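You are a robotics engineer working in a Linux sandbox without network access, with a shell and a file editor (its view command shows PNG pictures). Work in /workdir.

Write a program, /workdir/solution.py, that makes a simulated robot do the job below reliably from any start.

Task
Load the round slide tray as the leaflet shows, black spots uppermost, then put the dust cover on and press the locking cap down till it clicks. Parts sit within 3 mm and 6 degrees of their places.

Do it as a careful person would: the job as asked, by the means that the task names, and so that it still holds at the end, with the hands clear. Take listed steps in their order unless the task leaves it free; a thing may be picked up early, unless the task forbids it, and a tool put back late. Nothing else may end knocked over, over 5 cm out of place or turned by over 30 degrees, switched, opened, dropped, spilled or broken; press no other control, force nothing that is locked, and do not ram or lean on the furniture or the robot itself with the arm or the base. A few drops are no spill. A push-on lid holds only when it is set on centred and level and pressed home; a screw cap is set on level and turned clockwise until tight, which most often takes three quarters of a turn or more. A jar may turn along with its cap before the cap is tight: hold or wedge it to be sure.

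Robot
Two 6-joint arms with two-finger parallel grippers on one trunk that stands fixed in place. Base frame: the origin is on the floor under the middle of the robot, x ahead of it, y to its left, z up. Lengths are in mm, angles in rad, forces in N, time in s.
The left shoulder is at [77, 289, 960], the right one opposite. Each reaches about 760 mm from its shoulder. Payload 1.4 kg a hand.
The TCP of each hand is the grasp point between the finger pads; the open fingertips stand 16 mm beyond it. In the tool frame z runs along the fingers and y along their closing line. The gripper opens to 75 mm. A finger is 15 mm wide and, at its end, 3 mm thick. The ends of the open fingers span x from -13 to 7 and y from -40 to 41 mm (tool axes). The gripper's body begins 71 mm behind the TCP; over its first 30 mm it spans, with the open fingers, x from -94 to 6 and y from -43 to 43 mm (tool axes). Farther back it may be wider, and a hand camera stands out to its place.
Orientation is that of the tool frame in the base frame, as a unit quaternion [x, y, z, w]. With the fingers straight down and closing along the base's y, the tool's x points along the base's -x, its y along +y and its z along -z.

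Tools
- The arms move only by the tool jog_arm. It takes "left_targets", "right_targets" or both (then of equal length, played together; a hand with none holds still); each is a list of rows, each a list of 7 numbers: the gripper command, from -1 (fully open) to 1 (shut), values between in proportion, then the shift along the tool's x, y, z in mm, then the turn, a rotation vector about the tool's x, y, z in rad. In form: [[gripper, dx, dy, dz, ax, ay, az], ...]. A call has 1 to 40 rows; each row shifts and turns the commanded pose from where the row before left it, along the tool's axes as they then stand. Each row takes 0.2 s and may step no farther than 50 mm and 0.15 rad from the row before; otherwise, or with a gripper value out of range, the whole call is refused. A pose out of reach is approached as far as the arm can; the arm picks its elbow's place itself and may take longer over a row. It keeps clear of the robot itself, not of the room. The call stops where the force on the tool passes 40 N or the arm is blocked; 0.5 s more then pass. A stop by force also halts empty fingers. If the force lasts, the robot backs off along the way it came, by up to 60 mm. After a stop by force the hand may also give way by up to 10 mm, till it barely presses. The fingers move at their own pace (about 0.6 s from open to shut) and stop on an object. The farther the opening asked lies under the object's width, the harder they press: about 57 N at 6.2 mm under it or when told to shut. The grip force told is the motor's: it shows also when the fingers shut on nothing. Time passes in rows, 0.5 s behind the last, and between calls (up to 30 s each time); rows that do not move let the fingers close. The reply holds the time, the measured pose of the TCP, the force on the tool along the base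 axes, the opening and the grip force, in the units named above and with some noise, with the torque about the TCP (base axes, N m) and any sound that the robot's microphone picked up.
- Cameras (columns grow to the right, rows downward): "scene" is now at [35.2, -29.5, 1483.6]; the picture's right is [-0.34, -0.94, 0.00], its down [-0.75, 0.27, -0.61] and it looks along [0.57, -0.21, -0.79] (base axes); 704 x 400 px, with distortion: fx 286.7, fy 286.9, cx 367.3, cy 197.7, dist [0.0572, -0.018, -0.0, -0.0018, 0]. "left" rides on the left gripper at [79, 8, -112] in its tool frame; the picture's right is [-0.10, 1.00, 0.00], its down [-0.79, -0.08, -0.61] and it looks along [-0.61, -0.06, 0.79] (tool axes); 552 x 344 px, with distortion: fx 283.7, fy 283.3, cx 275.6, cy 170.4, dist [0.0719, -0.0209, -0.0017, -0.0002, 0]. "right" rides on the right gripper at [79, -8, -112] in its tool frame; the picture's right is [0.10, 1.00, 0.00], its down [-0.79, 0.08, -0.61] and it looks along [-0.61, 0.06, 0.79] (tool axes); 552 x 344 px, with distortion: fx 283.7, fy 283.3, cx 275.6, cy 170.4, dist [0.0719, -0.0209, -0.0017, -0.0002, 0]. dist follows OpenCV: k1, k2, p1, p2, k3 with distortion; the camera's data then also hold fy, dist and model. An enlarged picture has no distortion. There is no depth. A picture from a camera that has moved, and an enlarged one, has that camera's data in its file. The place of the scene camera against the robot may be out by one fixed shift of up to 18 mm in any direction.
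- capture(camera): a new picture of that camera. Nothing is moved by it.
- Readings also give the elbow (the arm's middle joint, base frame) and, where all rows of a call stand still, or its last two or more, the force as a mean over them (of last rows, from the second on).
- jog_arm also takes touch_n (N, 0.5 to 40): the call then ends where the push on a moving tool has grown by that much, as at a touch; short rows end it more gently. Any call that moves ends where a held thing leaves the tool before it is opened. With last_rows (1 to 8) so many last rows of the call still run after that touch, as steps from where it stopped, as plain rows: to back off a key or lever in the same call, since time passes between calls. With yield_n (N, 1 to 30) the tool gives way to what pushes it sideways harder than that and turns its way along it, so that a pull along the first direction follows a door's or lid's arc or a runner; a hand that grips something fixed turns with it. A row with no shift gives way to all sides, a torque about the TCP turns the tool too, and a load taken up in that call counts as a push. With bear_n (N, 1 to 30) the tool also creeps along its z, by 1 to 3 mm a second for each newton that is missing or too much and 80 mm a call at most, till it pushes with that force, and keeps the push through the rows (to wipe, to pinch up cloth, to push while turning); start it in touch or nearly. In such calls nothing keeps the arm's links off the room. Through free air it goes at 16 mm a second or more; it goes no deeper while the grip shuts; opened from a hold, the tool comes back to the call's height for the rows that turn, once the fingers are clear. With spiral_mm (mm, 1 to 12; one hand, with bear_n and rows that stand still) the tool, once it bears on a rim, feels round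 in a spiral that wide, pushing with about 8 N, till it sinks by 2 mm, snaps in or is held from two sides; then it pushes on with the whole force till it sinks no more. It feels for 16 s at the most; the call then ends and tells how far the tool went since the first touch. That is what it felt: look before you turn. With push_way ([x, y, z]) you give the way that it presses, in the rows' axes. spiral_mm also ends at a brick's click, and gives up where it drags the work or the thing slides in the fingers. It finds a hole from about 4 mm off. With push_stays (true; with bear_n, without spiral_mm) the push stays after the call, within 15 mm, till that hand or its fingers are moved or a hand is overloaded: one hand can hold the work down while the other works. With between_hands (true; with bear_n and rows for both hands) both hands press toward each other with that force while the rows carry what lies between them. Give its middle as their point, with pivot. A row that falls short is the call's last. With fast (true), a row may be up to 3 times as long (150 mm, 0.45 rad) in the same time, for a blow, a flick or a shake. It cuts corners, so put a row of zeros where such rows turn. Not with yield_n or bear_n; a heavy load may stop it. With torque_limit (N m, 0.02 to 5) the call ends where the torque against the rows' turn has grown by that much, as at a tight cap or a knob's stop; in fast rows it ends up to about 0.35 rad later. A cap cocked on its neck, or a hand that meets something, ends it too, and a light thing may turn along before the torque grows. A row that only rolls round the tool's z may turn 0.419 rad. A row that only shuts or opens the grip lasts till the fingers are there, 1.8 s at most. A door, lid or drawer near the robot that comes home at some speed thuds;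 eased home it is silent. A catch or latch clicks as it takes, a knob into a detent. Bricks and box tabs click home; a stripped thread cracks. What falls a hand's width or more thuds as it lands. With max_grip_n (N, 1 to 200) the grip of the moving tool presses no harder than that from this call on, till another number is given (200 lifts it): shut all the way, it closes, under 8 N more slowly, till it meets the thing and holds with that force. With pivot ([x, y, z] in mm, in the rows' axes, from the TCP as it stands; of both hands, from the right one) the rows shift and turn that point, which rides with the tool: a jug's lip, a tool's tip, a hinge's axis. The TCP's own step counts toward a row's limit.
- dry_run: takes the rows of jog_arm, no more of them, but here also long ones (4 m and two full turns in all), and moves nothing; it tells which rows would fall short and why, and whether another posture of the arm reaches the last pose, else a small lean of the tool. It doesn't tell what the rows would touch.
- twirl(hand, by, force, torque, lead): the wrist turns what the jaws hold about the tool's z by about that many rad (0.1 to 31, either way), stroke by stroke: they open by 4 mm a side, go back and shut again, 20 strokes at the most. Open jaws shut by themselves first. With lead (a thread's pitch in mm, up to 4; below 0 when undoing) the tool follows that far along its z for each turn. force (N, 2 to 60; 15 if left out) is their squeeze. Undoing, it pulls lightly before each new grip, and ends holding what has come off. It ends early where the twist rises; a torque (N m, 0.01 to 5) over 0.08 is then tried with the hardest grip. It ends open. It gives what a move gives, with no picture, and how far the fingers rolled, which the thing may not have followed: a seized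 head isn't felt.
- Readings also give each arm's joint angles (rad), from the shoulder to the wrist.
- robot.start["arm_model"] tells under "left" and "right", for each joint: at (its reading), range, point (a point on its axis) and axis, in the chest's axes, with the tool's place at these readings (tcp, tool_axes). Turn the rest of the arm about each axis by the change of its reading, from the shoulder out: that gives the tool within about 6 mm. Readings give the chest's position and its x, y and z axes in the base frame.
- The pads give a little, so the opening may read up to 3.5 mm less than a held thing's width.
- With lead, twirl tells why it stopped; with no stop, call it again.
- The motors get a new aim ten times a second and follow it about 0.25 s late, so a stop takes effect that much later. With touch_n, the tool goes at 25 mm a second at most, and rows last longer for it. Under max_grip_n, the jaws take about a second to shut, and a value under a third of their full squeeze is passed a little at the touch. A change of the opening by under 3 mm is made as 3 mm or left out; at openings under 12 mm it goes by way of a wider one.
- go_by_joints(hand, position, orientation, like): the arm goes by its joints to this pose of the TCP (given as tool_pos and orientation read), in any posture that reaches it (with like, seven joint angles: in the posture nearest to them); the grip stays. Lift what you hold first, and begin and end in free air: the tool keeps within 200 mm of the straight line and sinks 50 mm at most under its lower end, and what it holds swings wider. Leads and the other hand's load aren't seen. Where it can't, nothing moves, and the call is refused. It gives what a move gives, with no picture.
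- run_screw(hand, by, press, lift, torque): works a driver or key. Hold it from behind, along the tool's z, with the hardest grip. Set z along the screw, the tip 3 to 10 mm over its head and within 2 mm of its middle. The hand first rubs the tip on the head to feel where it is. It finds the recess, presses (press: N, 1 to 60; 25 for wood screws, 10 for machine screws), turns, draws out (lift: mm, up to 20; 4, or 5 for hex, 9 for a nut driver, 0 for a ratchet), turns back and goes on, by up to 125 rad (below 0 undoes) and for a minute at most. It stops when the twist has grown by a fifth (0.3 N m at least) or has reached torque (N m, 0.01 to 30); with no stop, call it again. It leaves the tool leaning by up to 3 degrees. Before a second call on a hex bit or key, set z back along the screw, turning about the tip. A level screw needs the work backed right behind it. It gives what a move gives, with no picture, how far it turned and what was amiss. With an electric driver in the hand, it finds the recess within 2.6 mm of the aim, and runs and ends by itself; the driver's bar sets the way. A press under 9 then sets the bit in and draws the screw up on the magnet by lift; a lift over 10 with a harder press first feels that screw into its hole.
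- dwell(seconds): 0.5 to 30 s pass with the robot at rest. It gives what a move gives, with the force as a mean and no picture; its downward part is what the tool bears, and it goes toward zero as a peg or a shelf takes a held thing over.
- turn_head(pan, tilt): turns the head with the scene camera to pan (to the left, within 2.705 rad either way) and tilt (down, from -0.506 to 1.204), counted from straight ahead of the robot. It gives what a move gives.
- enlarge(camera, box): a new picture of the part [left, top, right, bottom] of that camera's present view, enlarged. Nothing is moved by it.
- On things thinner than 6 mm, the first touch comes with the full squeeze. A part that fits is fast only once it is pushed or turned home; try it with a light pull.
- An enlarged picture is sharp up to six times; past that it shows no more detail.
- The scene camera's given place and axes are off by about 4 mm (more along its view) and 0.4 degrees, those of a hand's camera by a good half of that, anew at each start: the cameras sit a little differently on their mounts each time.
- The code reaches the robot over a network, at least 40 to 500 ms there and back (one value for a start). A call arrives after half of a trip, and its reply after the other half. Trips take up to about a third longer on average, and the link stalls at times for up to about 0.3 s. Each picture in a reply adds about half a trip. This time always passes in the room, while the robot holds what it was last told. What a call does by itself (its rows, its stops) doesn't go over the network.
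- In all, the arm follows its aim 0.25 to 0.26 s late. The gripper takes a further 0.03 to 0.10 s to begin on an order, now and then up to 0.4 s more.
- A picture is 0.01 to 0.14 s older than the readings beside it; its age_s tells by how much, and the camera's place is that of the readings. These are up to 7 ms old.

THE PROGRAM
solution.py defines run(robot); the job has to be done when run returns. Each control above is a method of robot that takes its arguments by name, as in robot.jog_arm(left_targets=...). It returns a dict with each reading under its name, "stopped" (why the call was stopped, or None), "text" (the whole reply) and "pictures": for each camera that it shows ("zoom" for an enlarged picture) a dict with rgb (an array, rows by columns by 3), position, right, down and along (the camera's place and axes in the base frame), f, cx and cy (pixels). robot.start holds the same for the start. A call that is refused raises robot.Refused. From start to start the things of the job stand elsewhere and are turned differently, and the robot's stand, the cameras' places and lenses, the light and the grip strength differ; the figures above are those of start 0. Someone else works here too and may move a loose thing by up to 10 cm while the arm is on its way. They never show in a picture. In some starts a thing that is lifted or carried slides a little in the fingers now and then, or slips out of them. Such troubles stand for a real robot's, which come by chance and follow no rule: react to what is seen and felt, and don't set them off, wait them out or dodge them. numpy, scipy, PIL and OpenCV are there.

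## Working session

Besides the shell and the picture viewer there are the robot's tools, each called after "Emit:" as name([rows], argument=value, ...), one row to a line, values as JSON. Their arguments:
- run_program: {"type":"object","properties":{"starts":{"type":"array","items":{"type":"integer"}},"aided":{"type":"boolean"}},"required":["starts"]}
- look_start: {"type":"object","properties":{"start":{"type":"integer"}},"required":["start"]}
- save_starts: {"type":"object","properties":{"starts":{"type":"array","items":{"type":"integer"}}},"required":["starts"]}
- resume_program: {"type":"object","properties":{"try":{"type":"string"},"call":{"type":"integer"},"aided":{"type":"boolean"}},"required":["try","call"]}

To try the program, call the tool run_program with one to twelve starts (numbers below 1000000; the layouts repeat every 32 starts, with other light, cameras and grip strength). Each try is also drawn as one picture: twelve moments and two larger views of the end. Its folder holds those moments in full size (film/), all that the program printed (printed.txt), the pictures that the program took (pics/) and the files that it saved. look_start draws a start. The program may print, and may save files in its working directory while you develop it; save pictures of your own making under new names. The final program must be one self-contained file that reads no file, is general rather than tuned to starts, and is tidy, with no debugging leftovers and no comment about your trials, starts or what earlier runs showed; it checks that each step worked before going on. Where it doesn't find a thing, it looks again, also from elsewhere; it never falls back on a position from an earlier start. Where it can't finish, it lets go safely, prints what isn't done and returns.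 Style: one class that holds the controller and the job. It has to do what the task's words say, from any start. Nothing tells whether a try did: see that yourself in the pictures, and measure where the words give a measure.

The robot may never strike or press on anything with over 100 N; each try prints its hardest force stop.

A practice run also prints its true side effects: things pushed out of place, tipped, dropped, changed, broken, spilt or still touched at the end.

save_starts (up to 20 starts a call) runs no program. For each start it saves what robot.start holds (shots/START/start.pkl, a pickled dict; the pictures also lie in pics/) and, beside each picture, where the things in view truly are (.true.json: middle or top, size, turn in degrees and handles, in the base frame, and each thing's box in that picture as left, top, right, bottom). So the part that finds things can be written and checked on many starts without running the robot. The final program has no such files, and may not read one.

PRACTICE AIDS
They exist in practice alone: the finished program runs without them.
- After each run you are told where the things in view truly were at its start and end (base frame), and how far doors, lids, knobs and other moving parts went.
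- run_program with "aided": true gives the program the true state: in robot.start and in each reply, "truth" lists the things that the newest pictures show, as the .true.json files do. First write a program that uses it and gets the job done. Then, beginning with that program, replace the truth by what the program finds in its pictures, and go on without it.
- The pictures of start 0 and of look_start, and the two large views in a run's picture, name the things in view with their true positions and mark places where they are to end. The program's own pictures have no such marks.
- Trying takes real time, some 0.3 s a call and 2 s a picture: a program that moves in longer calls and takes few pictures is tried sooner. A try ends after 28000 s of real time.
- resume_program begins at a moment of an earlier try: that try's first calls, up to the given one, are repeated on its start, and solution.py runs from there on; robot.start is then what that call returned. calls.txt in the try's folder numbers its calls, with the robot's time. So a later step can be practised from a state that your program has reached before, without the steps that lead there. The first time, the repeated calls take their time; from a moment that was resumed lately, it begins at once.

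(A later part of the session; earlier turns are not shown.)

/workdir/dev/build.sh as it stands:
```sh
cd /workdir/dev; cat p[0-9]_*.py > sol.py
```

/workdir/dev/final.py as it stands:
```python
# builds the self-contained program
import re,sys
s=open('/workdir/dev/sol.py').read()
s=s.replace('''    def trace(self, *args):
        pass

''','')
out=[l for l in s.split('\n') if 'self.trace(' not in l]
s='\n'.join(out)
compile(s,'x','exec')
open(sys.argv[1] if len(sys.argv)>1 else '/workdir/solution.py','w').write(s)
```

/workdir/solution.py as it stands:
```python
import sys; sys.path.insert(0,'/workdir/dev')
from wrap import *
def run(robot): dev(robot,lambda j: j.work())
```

View /workdir/runs/052_start160/film.png

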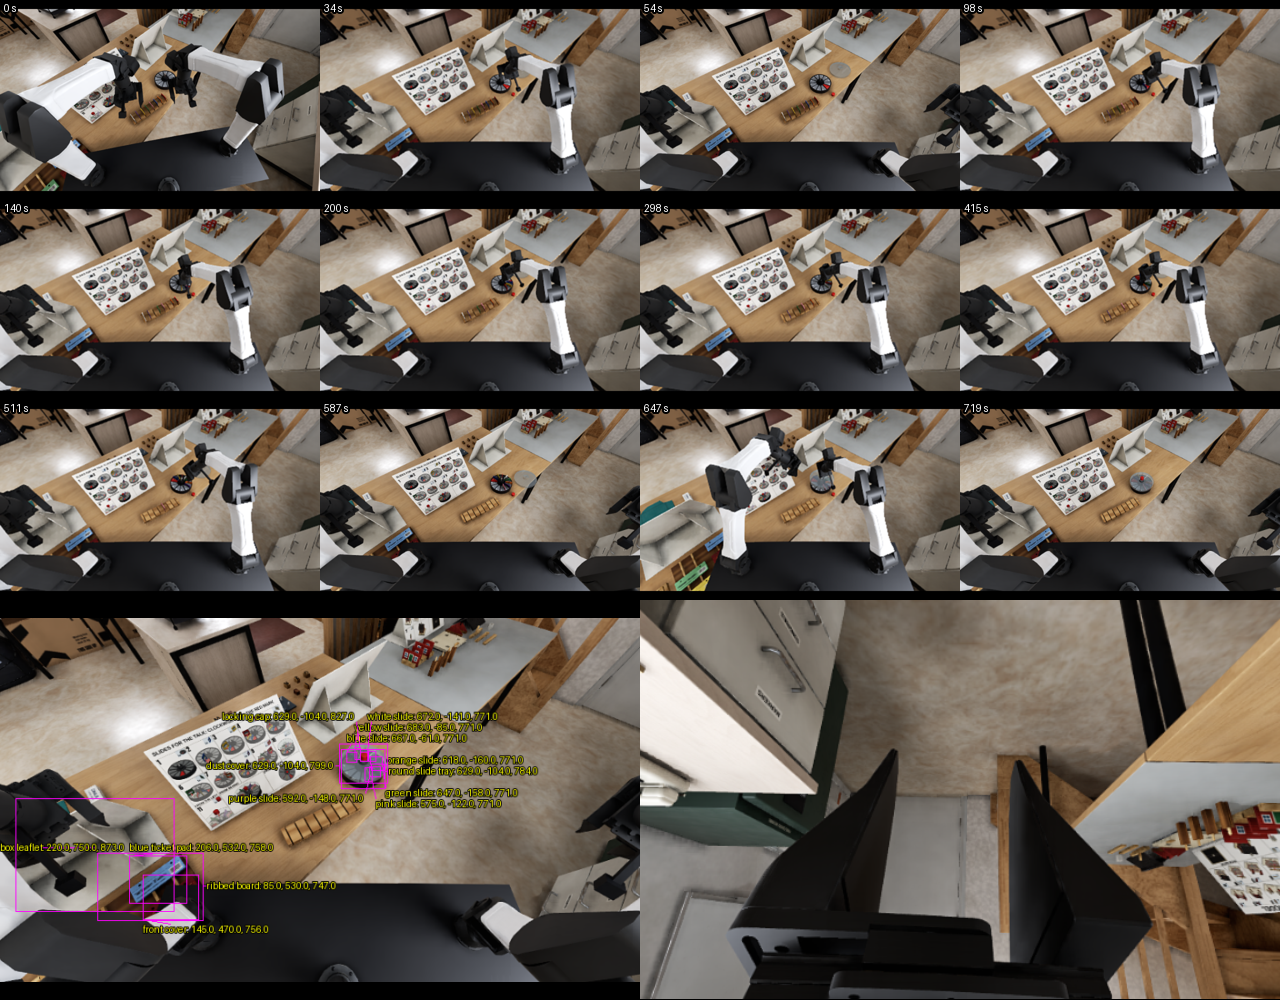

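```bash
cd /workdir/dev && sh build.sh && python3 final.py && python3 unused.py; cd .. && wc -l solution.py && grep -n "trace\|open(\|import\|pickle" solution.py && python3 -c "import ast;ast.parse(open('solution.py').read())" && grep -c "^class " solution.py && md5sum solution.py && cp solution.py dev/final_a.py
```

```text
unused ['__init__', 'run']
long []
>120 0
1740 solution.py
7:import contextlib
8:import copy
9:import itertools
10:import math
11:from types import SimpleNamespace
13:import cv2
14:import numpy as np
15:from scipy.optimize import linear_sum_assignment
16:from scipy.spatial.transform import Rotation
1
ba87ab349a4f22740da4548fa9f97018  solution.py
```

Emit:
run_program(starts=[24,25,26,27,28,29,30,31])

```text
start 24: the program ran to its end; ended at 581 s after 346 calls; force stops 0; side effects: none; picture: runs/053_start24/film.png
truly, at the start (base frame, mm): round slide tray middle [430.0, -143.0, 784.0], turned -146.0 degrees; blue slide middle [491.0, 116.0, 771.0], turned -85.0 degrees; yellow slide middle [481.0, 224.0, 771.0], turned -85.0 degrees; red slide middle [498.0, 45.0, 771.0], turned -85.0 degrees; white slide middle [474.0, 296.0, 771.0], turned -85.0 degrees; green slide middle [484.0, 188.0, 771.0], turned -85.0 degrees; orange slide middle [494.0, 81.0, 771.0], turned -85.0 degrees; purple slide middle [478.0, 260.0, 771.0], turned -85.0 degrees; pink slide middle [488.0, 152.0, 771.0], turned -85.0 degrees; dust cover middle [410.0, -463.0, 757.0], turned 82.0 degrees; locking cap middle [474.0, -315.0, 750.0], turned -80.0 degrees; slide sorter middle [486.0, 170.0, 751.0], turned -85.0 degrees; slide leaflet middle [703.0, 133.0, 873.0], turned -95.0 degrees
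truly, at the end (base frame, mm): round slide tray middle [427.0, -142.0, 784.0], turned 40.0 degrees; blue slide middle [463.0, -186.0, 771.0], turned 40.0 degrees; yellow slide middle [436.0, -198.0, 771.0], turned 9.0 degrees; red slide middle [407.0, -195.0, 771.0], turned -21.0 degrees; white slide middle [383.0, -178.0, 771.0], turned -51.0 degrees; green slide middle [371.0, -151.0, 771.0], turned -81.0 degrees; orange slide middle [373.0, -121.0, 771.0], turned -111.0 degrees; purple slide middle [391.0, -98.0, 771.0], turned -141.0 degrees; pink slide middle [418.0, -86.0, 771.0], turned -171.0 degrees; dust cover middle [428.0, -142.0, 799.0], turned 131.0 degrees; locking cap middle [427.0, -142.0, 827.0], turned -54.0 degrees; black divider middle [345.0, 630.0, 756.0], turned -90.0 degrees; front cover middle [435.0, 630.0, 756.0], turned -90.0 degrees
The tray is loaded, covered and locked.

start 25: the program ran to its end; ended at 631 s after 364 calls; force stops 0; side effects: none; picture: runs/053_start25/film.png
truly, at the start (base frame, mm): round slide tray middle [520.0, -152.0, 784.0], turned -119.0 degrees; blue slide middle [537.0, 97.0, 771.0], turned -102.0 degrees; yellow slide middle [560.0, 202.0, 771.0], turned -102.0 degrees; red slide middle [522.0, 26.0, 771.0], turned -102.0 degrees; white slide middle [575.0, 273.0, 771.0], turned -102.0 degrees; green slide middle [552.0, 167.0, 771.0], turned -102.0 degrees; orange slide middle [529.0, 62.0, 771.0], turned -102.0 degrees; purple slide middle [567.0, 238.0, 771.0], turned -102.0 degrees; pink slide middle [544.0, 132.0, 771.0], turned -102.0 degrees; dust cover middle [559.0, -405.0, 757.0], turned -77.0 degrees; locking cap middle [415.0, -305.0, 750.0], turned 116.0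 degrees; black divider middle [445.0, 630.0, 756.0], turned -90.0 degrees; slide sorter middle [548.0, 150.0, 751.0], turned -102.0 degrees; front cover middle [535.0, 630.0, 756.0], turned -90.0 degrees
truly, at the end (base frame, mm): round slide tray middle [516.0, -153.0, 784.0], turned 85.0 degrees; blue slide middle [573.0, -158.0, 771.0], turned 85.0 degrees; yellow slide middle [563.0, -186.0, 771.0], turned 55.0 degrees; red slide middle [540.0, -205.0, 771.0], turned 25.0 degrees; white slide middle [511.0, -209.0, 771.0], turned -5.0 degrees; green slide middle [484.0, -199.0, 771.0], turned -35.0 degrees; orange slide middle [464.0, -177.0, 771.0], turned -65.0 degrees; purple slide middle [460.0, -148.0, 771.0], turned -95.0 degrees; pink slide middle [470.0, -121.0, 771.0], turned -125.0 degrees; dust cover middle [517.0, -152.0, 799.0], turned -47.0 degrees; locking cap middle [516.0, -153.0, 827.0], turned 135.0 degrees; black divider middle [445.0, 630.0, 756.0], turned -90.0 degrees
The tray is loaded, covered and locked.

start 26: the program ran to its end; ended at 696 s after 401 calls; force stops 0; side effects: none; picture: runs/053_start26/film.png
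truly, at the start (base frame, mm): round slide tray middle [503.0, -142.0, 784.0], turned -1.0 degrees; blue slide middle [507.0, 69.0, 771.0], turned -82.0 degrees; yellow slide middle [493.0, 176.0, 771.0], turned -82.0 degrees; red slide middle [516.0, -2.0, 771.0], turned -82.0 degrees; white slide middle [483.0, 248.0, 771.0], turned -82.0 degrees; green slide middle [497.0, 141.0, 771.0], turned -82.0 degrees; orange slide middle [512.0, 34.0, 771.0], turned -82.0 degrees; purple slide middle [488.0, 212.0, 771.0], turned -82.0 degrees; pink slide middle [502.0, 105.0, 771.0], turned -82.0 degrees; dust cover middle [489.0, -398.0, 757.0], turned 51.0 degrees; locking cap middle [383.0, -28.0, 750.0], turned 176.0 degrees; slide sorter middle [500.0, 123.0, 751.0], turned -82.0 degrees
truly, at the end (base frame, mm): round slide tray middle [500.0, -145.0, 784.0], turned 61.0 degrees; blue slide middle [549.0, -172.0, 771.0], turned 61.0 degrees; yellow slide middle [529.0, -193.0, 771.0], turned 31.0 degrees; red slide middle [501.0, -201.0, 771.0], turned 1.0 degrees; white slide middle [472.0, -194.0, 771.0], turned -29.0 degrees; green slide middle [452.0, -174.0, 771.0], turned -59.0 degrees; orange slide middle [443.0, -145.0, 771.0], turned -89.0 degrees; purple slide middle [450.0, -117.0, 771.0], turned -119.0 degrees; pink slide middle [471.0, -96.0, 771.0], turned -149.0 degrees; dust cover middle [501.0, -145.0, 799.0], turned 85.0 degrees; locking cap middle [500.0, -145.0, 827.0], turned 155.0 degrees; black divider middle [445.0, 630.0, 756.0], turned -90.0 degrees
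The tray is loaded, covered and locked.

start 27: the program ran to its end; ended at 538 s after 345 calls; force stops 0; side effects: none; picture: runs/053_start27/film.png
truly, at the start (base frame, mm): round slide tray middle [518.0, -122.0, 784.0], turned -67.0 degrees; blue slide middle [504.0, 151.0, 771.0], turned -73.0 degrees; yellow slide middle [472.0, 254.0, 771.0], turned -73.0 degrees; red slide middle [525.0, 82.0, 771.0], turned -73.0 degrees; white slide middle [451.0, 323.0, 771.0], turned -73.0 degrees; green slide middle [483.0, 220.0, 771.0], turned -73.0 degrees; orange slide middle [515.0, 117.0, 771.0], turned -73.0 degrees; purple slide middle [461.0, 289.0, 771.0], turned -73.0 degrees; pink slide middle [493.0, 186.0, 771.0], turned -73.0 degrees; dust cover middle [526.0, -423.0, 757.0], turned -73.0 degrees; locking cap middle [357.0, -343.0, 750.0], turned 95.0 degrees; black divider middle [445.0, 630.0, 756.0], turned -90.0 degrees; front cover middle [535.0, 630.0, 756.0], turned -90.0 degrees; slide sorter middle [488.0, 203.0, 751.0], turned -73.0 degrees; yellow ticket pad middle [448.0, 800.0, 758.0], turned -90.0 degrees; ribbed board middle [535.0, 715.0, 747.0], turned -90.0 degrees
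truly, at the end (base frame, mm): round slide tray middle [518.0, -126.0, 784.0], turned 57.0 degrees; blue slide middle [566.0, -157.0, 771.0], turned 57.0 degrees; yellow slide middle [544.0, -177.0, 771.0], turned 26.0 degrees; red slide middle [514.0, -182.0, 771.0], turned -4.0 degrees; white slide middle [487.0, -173.0, 771.0], turned -33.0 degrees; green slide middle [466.0, -152.0, 771.0], turned -63.0 degrees; orange slide middle [461.0, -122.0, 771.0], turned -93.0 degrees; purple slide middle [471.0, -94.0, 771.0], turned -124.0 degrees; pink slide middle [492.0, -75.0, 771.0], turned -153.0 degrees; dust cover middle [518.0, -126.0, 799.0], turned -38.0 degrees; locking cap middle [518.0, -126.0, 827.0], turned 124.0 degrees; black divider middle [445.0, 630.0, 756.0], turned -90.0 degrees
The tray is loaded, covered and locked.

start 28: the program ran to its end; ended at 583 s after 373 calls; force stops 0; side effects: none; picture: runs/053_start28/film.png
truly, at the start (base frame, mm): round slide tray middle [504.0, -149.0, 784.0], turned -63.0 degrees; blue slide middle [458.0, 144.0, 771.0], turned -76.0 degrees; yellow slide middle [431.0, 249.0, 771.0], turned -76.0 degrees; red slide middle [475.0, 74.0, 771.0], turned -76.0 degrees; white slide middle [413.0, 319.0, 771.0], turned -76.0 degrees; green slide middle [440.0, 214.0, 771.0], turned -76.0 degrees; orange slide middle [466.0, 109.0, 771.0], turned -76.0 degrees; purple slide middle [422.0, 284.0, 771.0], turned -76.0 degrees; pink slide middle [449.0, 179.0, 771.0], turned -76.0 degrees; dust cover middle [476.0, -437.0, 757.0], turned 61.0 degrees; locking cap middle [355.0, -107.0, 750.0], turned -171.0 degrees; slide sorter middle [444.0, 197.0, 751.0], turned -76.0 degrees
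truly, at the end (base frame, mm): round slide tray middle [499.0, -151.0, 784.0], turned 61.0 degrees; blue slide middle [550.0, -178.0, 771.0], turned 61.0 degrees; yellow slide middle [529.0, -199.0, 771.0], turned 31.0 degrees; red slide middle [500.0, -207.0, 771.0], turned 1.0 degrees; white slide middle [472.0, -201.0, 771.0], turned -29.0 degrees; green slide middle [450.0, -180.0, 771.0], turned -59.0 degrees; orange slide middle [443.0, -152.0, 771.0], turned -89.0 degrees; purple slide middle [449.0, -123.0, 771.0], turned -119.0 degrees; pink slide middle [470.0, -102.0, 771.0], turned -149.0 degrees; dust cover middle [499.0, -151.0, 799.0], turned 98.0 degrees; locking cap middle [499.0, -151.0, 827.0], turned 174.0 degrees; black divider middle [445.0, 630.0, 756.0], turned -90.0 degrees
The tray is loaded, covered and locked.

start 29: the program ran to its end; ended at 606 s after 385 calls; force stops 0; side effects: none; picture: runs/053_start29/film.png
truly, at the start (base frame, mm): round slide tray middle [393.0, -172.0, 784.0], turned -172.0 degrees; blue slide middle [511.0, 75.0, 771.0], turned -67.0 degrees; yellow slide middle [468.0, 174.0, 771.0], turned -67.0 degrees; red slide middle [539.0, 8.0, 771.0], turned -67.0 degrees; white slide middle [440.0, 240.0, 771.0], turned -67.0 degrees; green slide middle [482.0, 141.0, 771.0], turned -67.0 degrees; orange slide middle [525.0, 42.0, 771.0], turned -67.0 degrees; purple slide middle [454.0, 207.0, 771.0], turned -67.0 degrees; pink slide middle [496.0, 108.0, 771.0], turned -67.0 degrees; dust cover middle [447.0, -464.0, 757.0], turned -79.0 degrees; locking cap middle [567.0, -211.0, 750.0], turned -47.0 degrees; black divider middle [395.0, 580.0, 756.0], turned -90.0 degrees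; front cover middle [485.0, 580.0, 756.0], turned -90.0 degrees; ribbed board middle [485.0, 665.0, 747.0], turned -90.0 degrees; yellow ticket pad middle [398.0, 750.0, 758.0], turned -90.0 degrees; blue ticket pad middle [572.0, 580.0, 758.0], turned -90.0 degrees
truly, at the end (base frame, mm): round slide tray middle [390.0, -174.0, 784.0], turned 64.0 degrees; blue slide middle [441.0, -198.0, 771.0], turned 64.0 degrees; yellow slide middle [422.0, -221.0, 771.0], turned 34.0 degrees; red slide middle [394.0, -231.0, 771.0], turned 4.0 degrees; white slide middle [366.0, -225.0, 771.0], turned -26.0 degrees; green slide middle [343.0, -206.0, 771.0], turned -56.0 degrees; orange slide middle [334.0, -178.0, 771.0], turned -86.0 degrees; purple slide middle [339.0, -149.0, 771.0], turned -116.0 degrees; pink slide middle [358.0, -126.0, 771.0], turned -146.0 degrees; dust cover middle [391.0, -174.0, 799.0], turned -44.0 degrees; locking cap middle [390.0, -174.0, 827.0], turned -37.0 degrees; black divider middle [395.0, 580.0, 756.0], turned -90.0 degrees; front cover middle [485.0, 580.0, 756.0], turned -90.0 degrees
The tray is loaded, covered and locked.

start 30: the program ran to its end; ended at 608 s after 386 calls; force stops 0; side effects: none; picture: runs/053_start30/film.png
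truly, at the start (base frame, mm): round slide tray middle [520.0, -206.0, 784.0], turned -69.0 degrees; blue slide middle [521.0, 70.0, 771.0], turned -82.0 degrees; yellow slide middle [507.0, 177.0, 771.0], turned -82.0 degrees; red slide middle [531.0, -1.0, 771.0], turned -82.0 degrees; white slide middle [497.0, 248.0, 771.0], turned -82.0 degrees; green slide middle [512.0, 141.0, 771.0], turned -82.0 degrees; orange slide middle [526.0, 34.0, 771.0], turned -82.0 degrees; purple slide middle [502.0, 213.0, 771.0], turned -82.0 degrees; pink slide middle [517.0, 106.0, 771.0], turned -82.0 degrees; dust cover middle [496.0, -567.0, 757.0], turned 2.0 degrees; locking cap middle [372.0, -343.0, 750.0], turned -48.0 degrees; black divider middle [445.0, 530.0, 756.0], turned -90.0 degrees; front cover middle [535.0, 530.0, 756.0], turned -90.0 degrees; yellow ticket pad middle [448.0, 700.0, 758.0], turned -90.0 degrees; ribbed board middle [535.0, 615.0, 747.0], turned -90.0 degrees; blue ticket pad middle [622.0, 530.0, 758.0], turned -90.0 degrees
truly, at the end (base frame, mm): round slide tray middle [518.0, -203.0, 784.0], turned 55.0 degrees; blue slide middle [564.0, -236.0, 771.0], turned 55.0 degrees; yellow slide middle [542.0, -254.0, 771.0], turned 25.0 degrees; red slide middle [513.0, -260.0, 771.0], turned -5.0 degrees; white slide middle [486.0, -250.0, 771.0], turned -35.0 degrees; green slide middle [466.0, -227.0, 771.0], turned -65.0 degrees; orange slide middle [462.0, -198.0, 771.0], turned -95.0 degrees; purple slide middle [472.0, -171.0, 771.0], turned -125.0 degrees; pink slide middle [495.0, -151.0, 771.0], turned -155.0 degrees; dust cover middle [519.0, -203.0, 799.0], turned 46.0 degrees; locking cap middle [518.0, -203.0, 827.0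], turned -28.0 degrees; black divider middle [445.0, 530.0, 756.0], turned -90.0 degrees; yellow ticket pad middle [448.0, 700.0, 758.0], turned -90.0 degrees
The tray is loaded, covered and locked.

start 31: the program ran to its end; ended at 641 s after 382 calls; force stops 0; side effects: none; picture: runs/053_start31/film.png
truly, at the start (base frame, mm): round slide tray middle [471.0, -73.0, 784.0], turned 92.0 degrees; blue slide middle [515.0, 191.0, 771.0], turned -89.0 degrees; yellow slide middle [514.0, 299.0, 771.0], turned -89.0 degrees; red slide middle [517.0, 119.0, 771.0], turned -89.0 degrees; white slide middle [512.0, 371.0, 771.0], turned -89.0 degrees; green slide middle [514.0, 263.0, 771.0], turned -89.0 degrees; orange slide middle [516.0, 155.0, 771.0], turned -89.0 degrees; purple slide middle [513.0, 335.0, 771.0], turned -89.0 degrees; pink slide middle [515.0, 227.0, 771.0], turned -89.0 degrees; dust cover middle [511.0, -318.0, 757.0], turned -95.0 degrees; locking cap middle [368.0, -292.0, 750.0], turned 166.0 degrees; black divider middle [394.0, 680.0, 756.0], turned -90.0 degrees; front cover middle [485.0, 680.0, 756.0], turned -90.0 degrees; ribbed board middle [485.0, 765.0, 747.0], turned -90.0 degrees; yellow ticket pad middle [398.0, 850.0, 758.0], turned -90.0 degrees; blue ticket pad middle [572.0, 680.0, 758.0], turned -90.0 degrees
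truly, at the end (base frame, mm): round slide tray middle [469.0, -74.0, 784.0], turned 107.0 degrees; blue slide middle [523.0, -57.0, 771.0], turned 107.0 degrees; yellow slide middle [525.0, -87.0, 771.0], turned 77.0 degrees; red slide middle [511.0, -113.0, 771.0], turned 47.0 degrees; white slide middle [486.0, -128.0, 771.0], turned 17.0 degrees; green slide middle [457.0, -130.0, 771.0], turned -13.0 degrees; orange slide middle [431.0, -117.0, 771.0], turned -43.0 degrees; purple slide middle [416.0, -91.0, 771.0], turned -73.0 degrees; pink slide middle [414.0, -62.0, 771.0], turned -103.0 degrees; dust cover middle [470.0, -75.0, 799.0], turned -64.0 degrees; locking cap middle [469.0, -74.0, 827.0], turned -166.0 degrees; black divider middle [394.0, 680.0, 756.0], turned -90.0 degrees
The tray is loaded, covered and locked.
```

View /workdir/runs/053_start29/film.png

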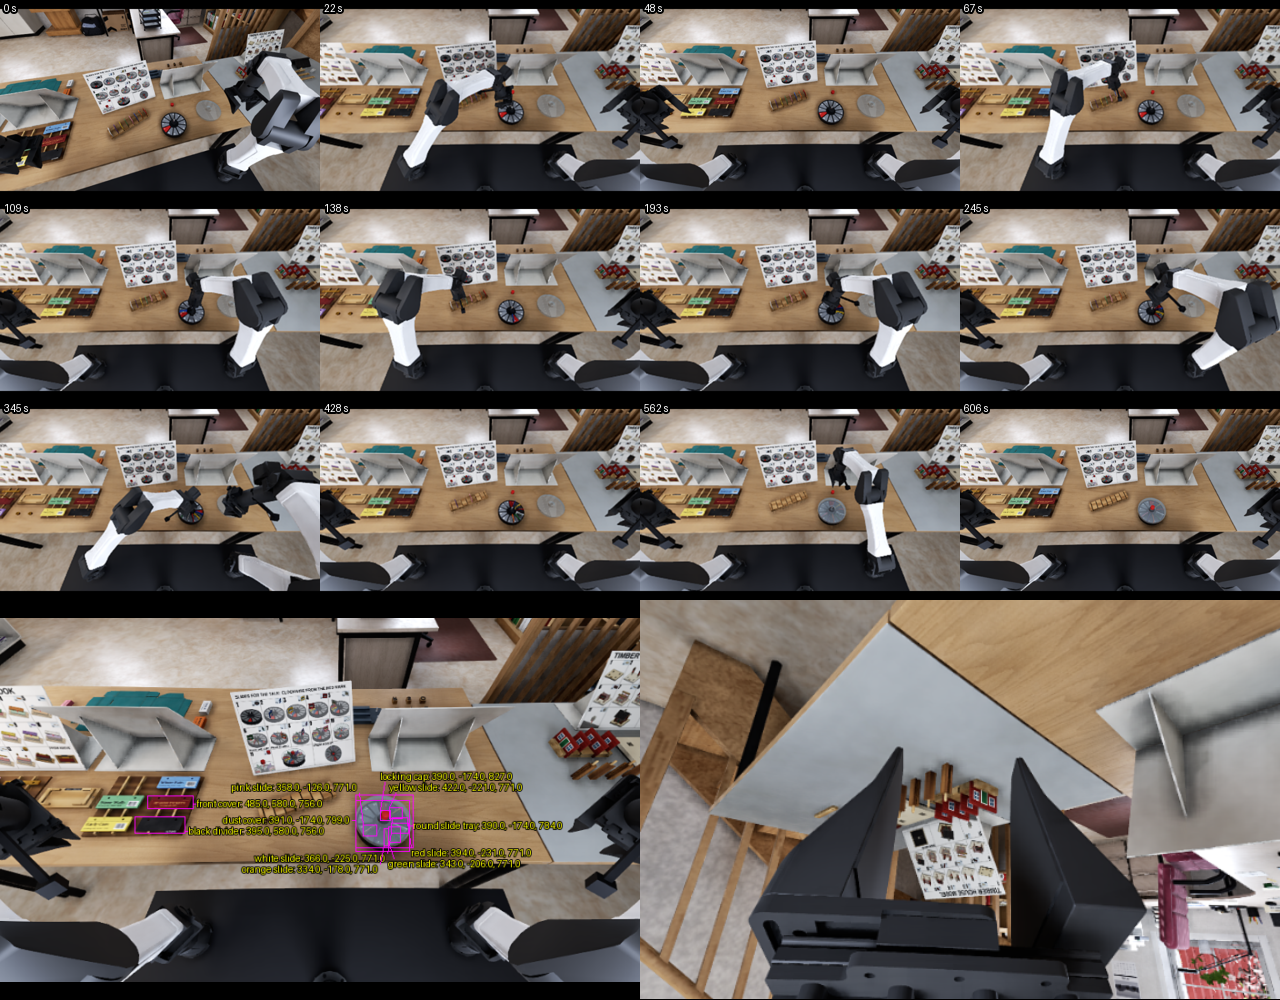

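```bash
cd /workdir && ls runs/053_start29/pics | tail -40 | grep png | tr '\n' ' '; cat runs/053_*/printed.txt; sed -n 1,60p solution.py
```

```text
356_left.png 361_left.png 365_left.png 367_zoom.png 371_right.png 373_right.png 380_right.png 385_zoom.png 386_right.png 391_right.png 394_right.png 396_zoom.png 401_zoom.png 403_zoom.png 410_right.png 414_zoom.png 415_right.png 420_right.png 427_right.png 428_zoom.png The tray is loaded, covered and locked.
The tray is loaded, covered and locked.
The tray is loaded, covered and locked.
The tray is loaded, covered and locked.
The tray is loaded, covered and locked.
The tray is loaded, covered and locked.
The tray is loaded, covered and locked.
The tray is loaded, covered and locked.
"""Load the round slide tray, put its dust cover on and click the locking cap home.

Lengths are in mm and angles in rad; a pose is a 4 x 4 matrix. The arms are soft and their
readings are some degrees off, so every grasp and every placing is aimed by fitting a model
of the part to a picture from the camera of the hand that does it.
"""
import contextlib
import copy
import itertools
import math
from types import SimpleNamespace

import cv2
import numpy as np
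from scipy.optimize import linear_sum_assignment
from scipy.spatial.transform import Rotation

# The leaflet's order, clockwise from the red mark.
ORDER = ("blue", "yellow", "red", "white", "green", "orange", "purple", "pink")

# Sizes of the parts; heights count from the table.
TABLE = 740.0
SLIDE, SLIDE_THICK = 50.0, 3.0
TRAY_R, TRAY_TOP, RIM_R, RIM_TOP = 88.0, 31.2, 83.0, 33.2
SLOT_R, SLOT_HALF, SLOT_FLOOR, PITCH = 57.0, 2.05, 6.0, math.pi / 6
HUB_R, HUB_TOP, PIN_R, PIN_TOP = 19.8, 57.2, 6.0, 88.0
RACK_PITCH, RACK_TOP, RACK_HALF, RACK_FLOOR, RACK_GAP = 36.0, 22.0, 33.0, 6.0, 4.6
COVER_R, COVER_TOP, KNOB_R = 92.2, 18.0, 20.0
CAP_R, CAP_TOP = 12.6, 20.0

# The tints that edges are sought by; an edge's layer is its tint's number here, 0 is brightness.
TINTS = {"bright": None, "blue": (36, 66, 142), "yellow": (209, 180, 50), "red": (130, 23, 20),
         "white": (220, 215, 215), "green": (46, 110, 58), "orange": (180, 92, 34), "purple": (88, 48, 132),
         "pink": (208, 134, 157), "any": None, "clear": (122, 118, 116), "wood": (163, 127, 89)}
LAYERS = list(TINTS)

X, Y, Z = np.eye(3)
SLIDE_HALF, FILM_HALF = np.array([SLIDE, SLIDE_THICK, SLIDE]) / 2, np.array([18, 2.4, 13])
DEG = math.pi / 180
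PROBE = np.array([0.1] * 3 + [0.001] * 3)


# ---------------------------------------------------------------- geometry

def turn(vector):
    return cv2.Rodrigues(np.asarray(vector, float))[0]


def turn_of(rotation):
    return Rotation.from_matrix(rotation).as_rotvec()


def frame(place=(0, 0, 0), rotation=np.eye(3)):
    pose = np.eye(4)
    pose[:3, :3], pose[:3, 3] = rotation, place
    return pose


def nudge(step):
    """The pose of a small shift and turn, given as six numbers."""
```

Emit:
run_program(starts=[208,1217,5002,40013,77796,123457,500021,987654])

```text
start 208: the program ran to its end; ended at 825 s after 417 calls; force stops 0; side effects: none; picture: runs/054_start208/film.png
truly, at the start (base frame, mm): round slide tray middle [522.0, -200.0, 784.0], turned -9.0 degrees; blue slide middle [508.0, 93.0, 771.0], turned -91.0 degrees; yellow slide middle [510.0, 201.0, 771.0], turned -91.0 degrees; red slide middle [507.0, 21.0, 771.0], turned -91.0 degrees; white slide middle [512.0, 273.0, 771.0], turned -91.0 degrees; green slide middle [510.0, 165.0, 771.0], turned -91.0 degrees; orange slide middle [507.0, 57.0, 771.0], turned -91.0 degrees; purple slide middle [511.0, 237.0, 771.0], turned -91.0 degrees; pink slide middle [509.0, 129.0, 771.0], turned -91.0 degrees; dust cover middle [507.0, -469.0, 757.0], turned 138.0 degrees; locking cap middle [452.0, -36.0, 750.0], turned -36.0 degrees; black divider middle [445.0, 630.0, 756.0], turned -90.0 degrees; front cover middle [535.0, 630.0, 756.0], turned -90.0 degrees; yellow ticket pad middle [448.0, 800.0, 758.0], turned -90.0 degrees; ribbed board middle [535.0, 715.0, 747.0], turned -90.0 degrees
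truly, at the end (base frame, mm): round slide tray middle [524.0, -194.0, 784.0], turned 57.0 degrees; blue slide middle [571.0, -225.0, 771.0], turned 57.0 degrees; yellow slide middle [550.0, -244.0, 771.0], turned 27.0 degrees; red slide middle [521.0, -251.0, 771.0], turned -3.0 degrees; white slide middle [493.0, -241.0, 771.0], turned -33.0 degrees; green slide middle [473.0, -220.0, 771.0], turned -63.0 degrees; orange slide middle [467.0, -191.0, 771.0], turned -93.0 degrees; purple slide middle [476.0, -163.0, 771.0], turned -123.0 degrees; pink slide middle [498.0, -143.0, 771.0], turned -153.0 degrees; dust cover middle [524.0, -194.0, 799.0], turned 171.0 degrees; locking cap middle [524.0, -194.0, 827.0], turned -56.0 degrees; black divider middle [445.0, 630.0, 756.0], turned -90.0 degrees
The tray is loaded, covered and locked.

start 1217: the program ran to its end; ended at 669 s after 385 calls; force stops 0; side effects: none; picture: runs/054_start1217/film.png
truly, at the start (base frame, mm): round slide tray middle [574.0, -101.0, 784.0], turned 41.0 degrees; blue slide middle [369.0, 0.0, 771.0], turned -66.0 degrees; yellow slide middle [325.0, 98.0, 771.0], turned -66.0 degrees; red slide middle [398.0, -66.0, 771.0], turned -66.0 degrees; white slide middle [296.0, 164.0, 771.0], turned -66.0 degrees; green slide middle [340.0, 66.0, 771.0], turned -66.0 degrees; orange slide middle [384.0, -33.0, 771.0], turned -66.0 degrees; purple slide middle [310.0, 131.0, 771.0], turned -66.0 degrees; pink slide middle [354.0, 33.0, 771.0], turned -66.0 degrees; dust cover middle [757.0, -277.0, 757.0], turned -42.0 degrees; locking cap middle [484.0, -193.0, 750.0], turned 30.0 degrees; slide sorter middle [347.0, 49.0, 751.0], turned -66.0 degrees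; slide leaflet middle [534.0, 285.0, 873.0], turned -49.0 degrees
truly, at the end (base frame, mm): round slide tray middle [570.0, -102.0, 784.0], turned 141.0 degrees; blue slide middle [605.0, -57.0, 771.0], turned 141.0 degrees; yellow slide middle [623.0, -81.0, 771.0], turned 111.0 degrees; red slide middle [626.0, -111.0, 771.0], turned 81.0 degrees; white slide middle [614.0, -137.0, 771.0], turned 51.0 degrees; green slide middle [590.0, -155.0, 771.0], turned 21.0 degrees; orange slide middle [561.0, -158.0, 771.0], turned -9.0 degrees; purple slide middle [534.0, -147.0, 771.0], turned -39.0 degrees; pink slide middle [516.0, -123.0, 771.0], turned -68.0 degrees; dust cover middle [570.0, -102.0, 799.0], turned -22.0 degrees; locking cap middle [570.0, -102.0, 827.0], turned 22.0 degrees; blue ticket pad middle [136.0, 532.0, 758.0], turned -45.0 degrees; box leaflet middle [149.0, 750.0, 873.0], turned 135.0 degrees; ribbed board middle [14.0, 530.0, 747.0], turned -45.0 degrees; slide leaflet middle [534.0, 285.0, 873.0], turned -49.0 degrees
The tray is loaded, covered and locked.

start 5002: the program ran to its end; ended at 656 s after 389 calls; force stops 0; side effects: none; picture: runs/054_start5002/film.png
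truly, at the start (base frame, mm): round slide tray middle [441.0, -117.0, 784.0], turned 76.0 degrees; blue slide middle [504.0, 182.0, 771.0], turned -83.0 degrees; yellow slide middle [490.0, 289.0, 771.0], turned -83.0 degrees; red slide middle [513.0, 111.0, 771.0], turned -83.0 degrees; white slide middle [481.0, 361.0, 771.0], turned -83.0 degrees; green slide middle [495.0, 253.0, 771.0], turned -83.0 degrees; orange slide middle [509.0, 146.0, 771.0], turned -83.0 degrees; purple slide middle [486.0, 325.0, 771.0], turned -83.0 degrees; pink slide middle [499.0, 218.0, 771.0], turned -83.0 degrees; dust cover middle [411.0, -366.0, 757.0], turned -104.0 degrees; locking cap middle [590.0, -184.0, 750.0], turned 153.0 degrees; black divider middle [395.0, 680.0, 756.0], turned -90.0 degrees; front cover middle [485.0, 680.0, 756.0], turned -90.0 degrees; ribbed board middle [485.0, 765.0, 747.0], turned -90.0 degrees; slide sorter middle [497.0, 236.0, 751.0], turned -83.0 degrees; blue ticket pad middle [572.0, 680.0, 758.0], turned -90.0 degrees
truly, at the end (base frame, mm): round slide tray middle [437.0, -120.0, 784.0], turned 70.0 degrees; blue slide middle [491.0, -139.0, 771.0], turned 70.0 degrees; yellow slide middle [474.0, -164.0, 771.0], turned 40.0 degrees; red slide middle [447.0, -176.0, 771.0], turned 10.0 degrees; white slide middle [418.0, -173.0, 771.0], turned -20.0 degrees; green slide middle [394.0, -156.0, 771.0], turned -50.0 degrees; orange slide middle [381.0, -130.0, 771.0], turned -80.0 degrees; purple slide middle [384.0, -101.0, 771.0], turned -110.0 degrees; pink slide middle [401.0, -76.0, 771.0], turned -140.0 degrees; dust cover middle [438.0, -119.0, 799.0], turned -67.0 degrees; locking cap middle [437.0, -120.0, 827.0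], turned 166.0 degrees; black divider middle [395.0, 680.0, 756.0], turned -90.0 degrees
The tray is loaded, covered and locked.

start 40013: the program ran to its end; ended at 611 s after 387 calls; force stops 0; side effects: none; picture: runs/054_start40013/film.png
truly, at the start (base frame, mm): round slide tray middle [378.0, -191.0, 784.0], turned 61.0 degrees; blue slide middle [537.0, 69.0, 771.0], turned -75.0 degrees; yellow slide middle [508.0, 173.0, 771.0], turned -75.0 degrees; red slide middle [556.0, 0.0, 771.0], turned -75.0 degrees; white slide middle [489.0, 243.0, 771.0], turned -75.0 degrees; green slide middle [518.0, 139.0, 771.0], turned -75.0 degrees; orange slide middle [547.0, 34.0, 771.0], turned -75.0 degrees; purple slide middle [499.0, 208.0, 771.0], turned -75.0 degrees; pink slide middle [527.0, 104.0, 771.0], turned -75.0 degrees; dust cover middle [478.0, -460.0, 757.0], turned -100.0 degrees; locking cap middle [564.0, -172.0, 750.0], turned 158.0 degrees; black divider middle [395.0, 580.0, 756.0], turned -90.0 degrees; front cover middle [485.0, 580.0, 756.0], turned -90.0 degrees; ribbed board middle [485.0, 665.0, 747.0], turned -90.0 degrees; yellow ticket pad middle [398.0, 750.0, 758.0], turned -90.0 degrees; blue ticket pad middle [572.0, 580.0, 758.0], turned -90.0 degrees
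truly, at the end (base frame, mm): round slide tray middle [373.0, -191.0, 784.0], turned 53.0 degrees; blue slide middle [418.0, -226.0, 771.0], turned 53.0 degrees; yellow slide middle [395.0, -244.0, 771.0], turned 23.0 degrees; red slide middle [366.0, -248.0, 771.0], turned -7.0 degrees; white slide middle [339.0, -237.0, 771.0], turned -37.0 degrees; green slide middle [321.0, -214.0, 771.0], turned -67.0 degrees; orange slide middle [317.0, -184.0, 771.0], turned -97.0 degrees; purple slide middle [328.0, -156.0, 771.0], turned -127.0 degrees; pink slide middle [352.0, -139.0, 771.0], turned -158.0 degrees; dust cover middle [373.0, -191.0, 799.0], turned -61.0 degrees; locking cap middle [373.0, -191.0, 827.0], turned 162.0 degrees; black divider middle [395.0, 580.0, 756.0], turned -90.0 degrees; front cover middle [485.0, 580.0, 756.0], turned -90.0 degrees
The tray is loaded, covered and locked.

start 77796: the program ran to its end; ended at 671 s after 374 calls; force stops 0; side effects: none; picture: runs/054_start77796/film.png
truly, at the start (base frame, mm): round slide tray middle [496.0, -119.0, 784.0], turned -171.0 degrees; blue slide middle [506.0, 112.0, 771.0], turned -112.0 degrees; yellow slide middle [546.0, 212.0, 771.0], turned -112.0 degrees; red slide middle [480.0, 45.0, 771.0], turned -112.0 degrees; white slide middle [573.0, 279.0, 771.0], turned -112.0 degrees; green slide middle [533.0, 179.0, 771.0], turned -112.0 degrees; orange slide middle [493.0, 78.0, 771.0], turned -112.0 degrees; purple slide middle [560.0, 245.0, 771.0], turned -112.0 degrees; pink slide middle [520.0, 145.0, 771.0], turned -112.0 degrees; dust cover middle [521.0, -457.0, 757.0], turned -158.0 degrees; locking cap middle [573.0, -272.0, 750.0],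 turned 41.0 degrees; black divider middle [445.0, 630.0, 756.0], turned -90.0 degrees; front cover middle [535.0, 630.0, 756.0], turned -90.0 degrees
truly, at the end (base frame, mm): round slide tray middle [491.0, -118.0, 784.0], turned 56.0 degrees; blue slide middle [537.0, -150.0, 771.0], turned 56.0 degrees; yellow slide middle [515.0, -169.0, 771.0], turned 26.0 degrees; red slide middle [487.0, -174.0, 771.0], turned -4.0 degrees; white slide middle [459.0, -165.0, 771.0], turned -34.0 degrees; green slide middle [439.0, -143.0, 771.0], turned -64.0 degrees; orange slide middle [434.0, -114.0, 771.0], turned -94.0 degrees; purple slide middle [444.0, -86.0, 771.0], turned -124.0 degrees; pink slide middle [466.0, -67.0, 771.0], turned -154.0 degrees; dust cover middle [491.0, -118.0, 799.0], turned -116.0 degrees; locking cap middle [491.0, -118.0, 827.0], turned 61.0 degrees; black divider middle [445.0, 630.0, 756.0], turned -90.0 degrees
The tray is loaded, covered and locked.

start 123457: the program ran to its end; ended at 618 s after 407 calls; force stops 0; side effects: none; picture: runs/054_start123457/film.png
truly, at the start (base frame, mm): round slide tray middle [574.0, -101.0, 784.0], turned 41.0 degrees; blue slide middle [369.0, 0.0, 771.0], turned -66.0 degrees; yellow slide middle [325.0, 98.0, 771.0], turned -66.0 degrees; red slide middle [398.0, -66.0, 771.0], turned -66.0 degrees; white slide middle [296.0, 164.0, 771.0], turned -66.0 degrees; green slide middle [340.0, 66.0, 771.0], turned -66.0 degrees; orange slide middle [384.0, -33.0, 771.0], turned -66.0 degrees; purple slide middle [310.0, 131.0, 771.0], turned -66.0 degrees; pink slide middle [354.0, 33.0, 771.0], turned -66.0 degrees; dust cover middle [757.0, -277.0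, 757.0], turned -42.0 degrees; locking cap middle [484.0, -193.0, 750.0], turned 30.0 degrees; slide sorter middle [347.0, 49.0, 751.0], turned -66.0 degrees; slide leaflet middle [534.0, 285.0, 873.0], turned -49.0 degrees
truly, at the end (base frame, mm): round slide tray middle [554.0, -97.0, 784.0], turned 106.0 degrees; blue slide middle [609.0, -81.0, 771.0], turned 106.0 degrees; yellow slide middle [610.0, -110.0, 771.0], turned 76.0 degrees; red slide middle [596.0, -137.0, 771.0], turned 46.0 degrees; white slide middle [570.0, -151.0, 771.0], turned 16.0 degrees; green slide middle [540.0, -152.0, 771.0], turned -14.0 degrees; orange slide middle [514.0, -138.0, 771.0], turned -44.0 degrees; purple slide middle [500.0, -113.0, 771.0], turned -74.0 degrees; pink slide middle [499.0, -83.0, 771.0], turned -104.0 degrees; dust cover middle [554.0, -97.0, 799.0], turned -20.0 degrees; locking cap middle [554.0, -97.0, 827.0], turned -3.0 degrees; blue ticket pad middle [136.0, 532.0, 758.0], turned -45.0 degrees; box leaflet middle [149.0, 750.0, 873.0], turned 135.0 degrees; ribbed board middle [14.0, 530.0, 747.0], turned -45.0 degrees; slide leaflet middle [534.0, 285.0, 873.0], turned -49.0 degrees
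Mishap: the right arm was stopped: stopped in row 16 (right hand): the held thing left the tool; the commanded pose is now the measured one.
The tray is loaded, covered and locked.

start 500021: the program ran to its end; ended at 607 s after 370 calls; force stops 0; side effects: none; picture: runs/054_start500021/film.png
truly, at the start (base frame, mm): round slide tray middle [446.0, -54.0, 784.0], turned 144.0 degrees; blue slide middle [471.0, 186.0, 771.0], turned -86.0 degrees; yellow slide middle [464.0, 293.0, 771.0], turned -86.0 degrees; red slide middle [476.0, 114.0, 771.0], turned -86.0 degrees; white slide middle [459.0, 365.0, 771.0], turned -86.0 degrees; green slide middle [466.0, 258.0, 771.0], turned -86.0 degrees; orange slide middle [474.0, 150.0, 771.0], turned -86.0 degrees; purple slide middle [461.0, 329.0, 771.0], turned -86.0 degrees; pink slide middle [469.0, 222.0, 771.0], turned -86.0 degrees; dust cover middle [509.0, -408.0, 757.0], turned -175.0 degrees; locking cap middle [548.0, -252.0, 750.0], turned -166.0 degrees; black divider middle [395.0, 680.0, 756.0], turned -90.0 degrees; front cover middle [485.0, 680.0, 756.0], turned -90.0 degrees; slide sorter middle [468.0, 240.0, 751.0], turned -86.0 degrees
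truly, at the end (base frame, mm): round slide tray middle [440.0, -52.0, 784.0], turned 49.0 degrees; blue slide middle [482.0, -90.0, 771.0], turned 49.0 degrees; yellow slide middle [458.0, -106.0, 771.0], turned 19.0 degrees; red slide middle [428.0, -108.0, 771.0], turned -11.0 degrees; white slide middle [402.0, -95.0, 771.0], turned -41.0 degrees; green slide middle [385.0, -70.0, 771.0], turned -71.0 degrees; orange slide middle [384.0, -41.0, 771.0], turned -101.0 degrees; purple slide middle [397.0, -14.0, 771.0], turned -131.0 degrees; pink slide middle [422.0, 2.0, 771.0], turned -161.0 degrees; dust cover middle [440.0, -52.0, 799.0], turned -129.0 degrees; locking cap middle [440.0, -52.0, 827.0], turned -138.0 degrees; black divider middle [395.0, 680.0, 756.0], turned -90.0 degrees
The tray is loaded, covered and locked.

start 987654: the program ran to its end; ended at 565 s after 330 calls; force stops 0; side effects: none; picture: runs/054_start987654/film.png
truly, at the start (base frame, mm): round slide tray middle [620.0, -76.0, 784.0], turned -60.0 degrees; blue slide middle [453.0, 91.0, 771.0], turned -50.0 degrees; yellow slide middle [383.0, 174.0, 771.0], turned -50.0 degrees; red slide middle [499.0, 36.0, 771.0], turned -50.0 degrees; white slide middle [336.0, 229.0, 771.0], turned -50.0 degrees; green slide middle [406.0, 146.0, 771.0], turned -50.0 degrees; orange slide middle [476.0, 64.0, 771.0], turned -50.0 degrees; purple slide middle [360.0, 201.0, 771.0], turned -50.0 degrees; pink slide middle [429.0, 119.0, 771.0], turned -50.0 degrees; dust cover middle [795.0, -302.0, 757.0], turned 2.0 degrees; locking cap middle [538.0, -207.0, 750.0], turned -89.0 degrees; slide sorter middle [418.0, 133.0, 751.0], turned -50.0 degrees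; slide leaflet middle [555.0, 335.0, 873.0], turned -42.0 degrees; front cover middle [74.0, 470.0, 756.0], turned -45.0 degrees
truly, at the end (base frame, mm): round slide tray middle [643.0, -154.0, 784.0], turned 133.0 degrees; blue slide middle [684.0, -115.0, 771.0], turned 133.0 degrees; yellow slide middle [698.0, -141.0, 771.0], turned 103.0 degrees; red slide middle [697.0, -171.0, 771.0], turned 73.0 degrees; white slide middle [682.0, -195.0, 771.0], turned 43.0 degrees; green slide middle [657.0, -209.0, 771.0], turned 14.0 degrees; orange slide middle [627.0, -209.0, 771.0], turned -17.0 degrees; purple slide middle [603.0, -193.0, 771.0], turned -47.0 degrees; pink slide middle [588.0, -167.0, 771.0], turned -77.0 degrees; dust cover middle [828.0, -261.0, 757.0], turned 2.0 degrees; locking cap middle [538.0, -207.0, 750.0], turned -89.0 degrees; blue ticket pad middle [136.0, 532.0, 758.0], turned -45.0 degrees; box leaflet middle [149.0, 750.0, 873.0], turned 135.0 degrees; ribbed board middle [14.0, 530.0, 747.0], turned -45.0 degrees
Mishap: the tray is not where it was.
Mishap: the right hand missed the cover.
Mishap: the right hand missed the cover.
Gave up: no arm can take the cover to the tray.
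Not done: putting the cover on, locking the cap.
```

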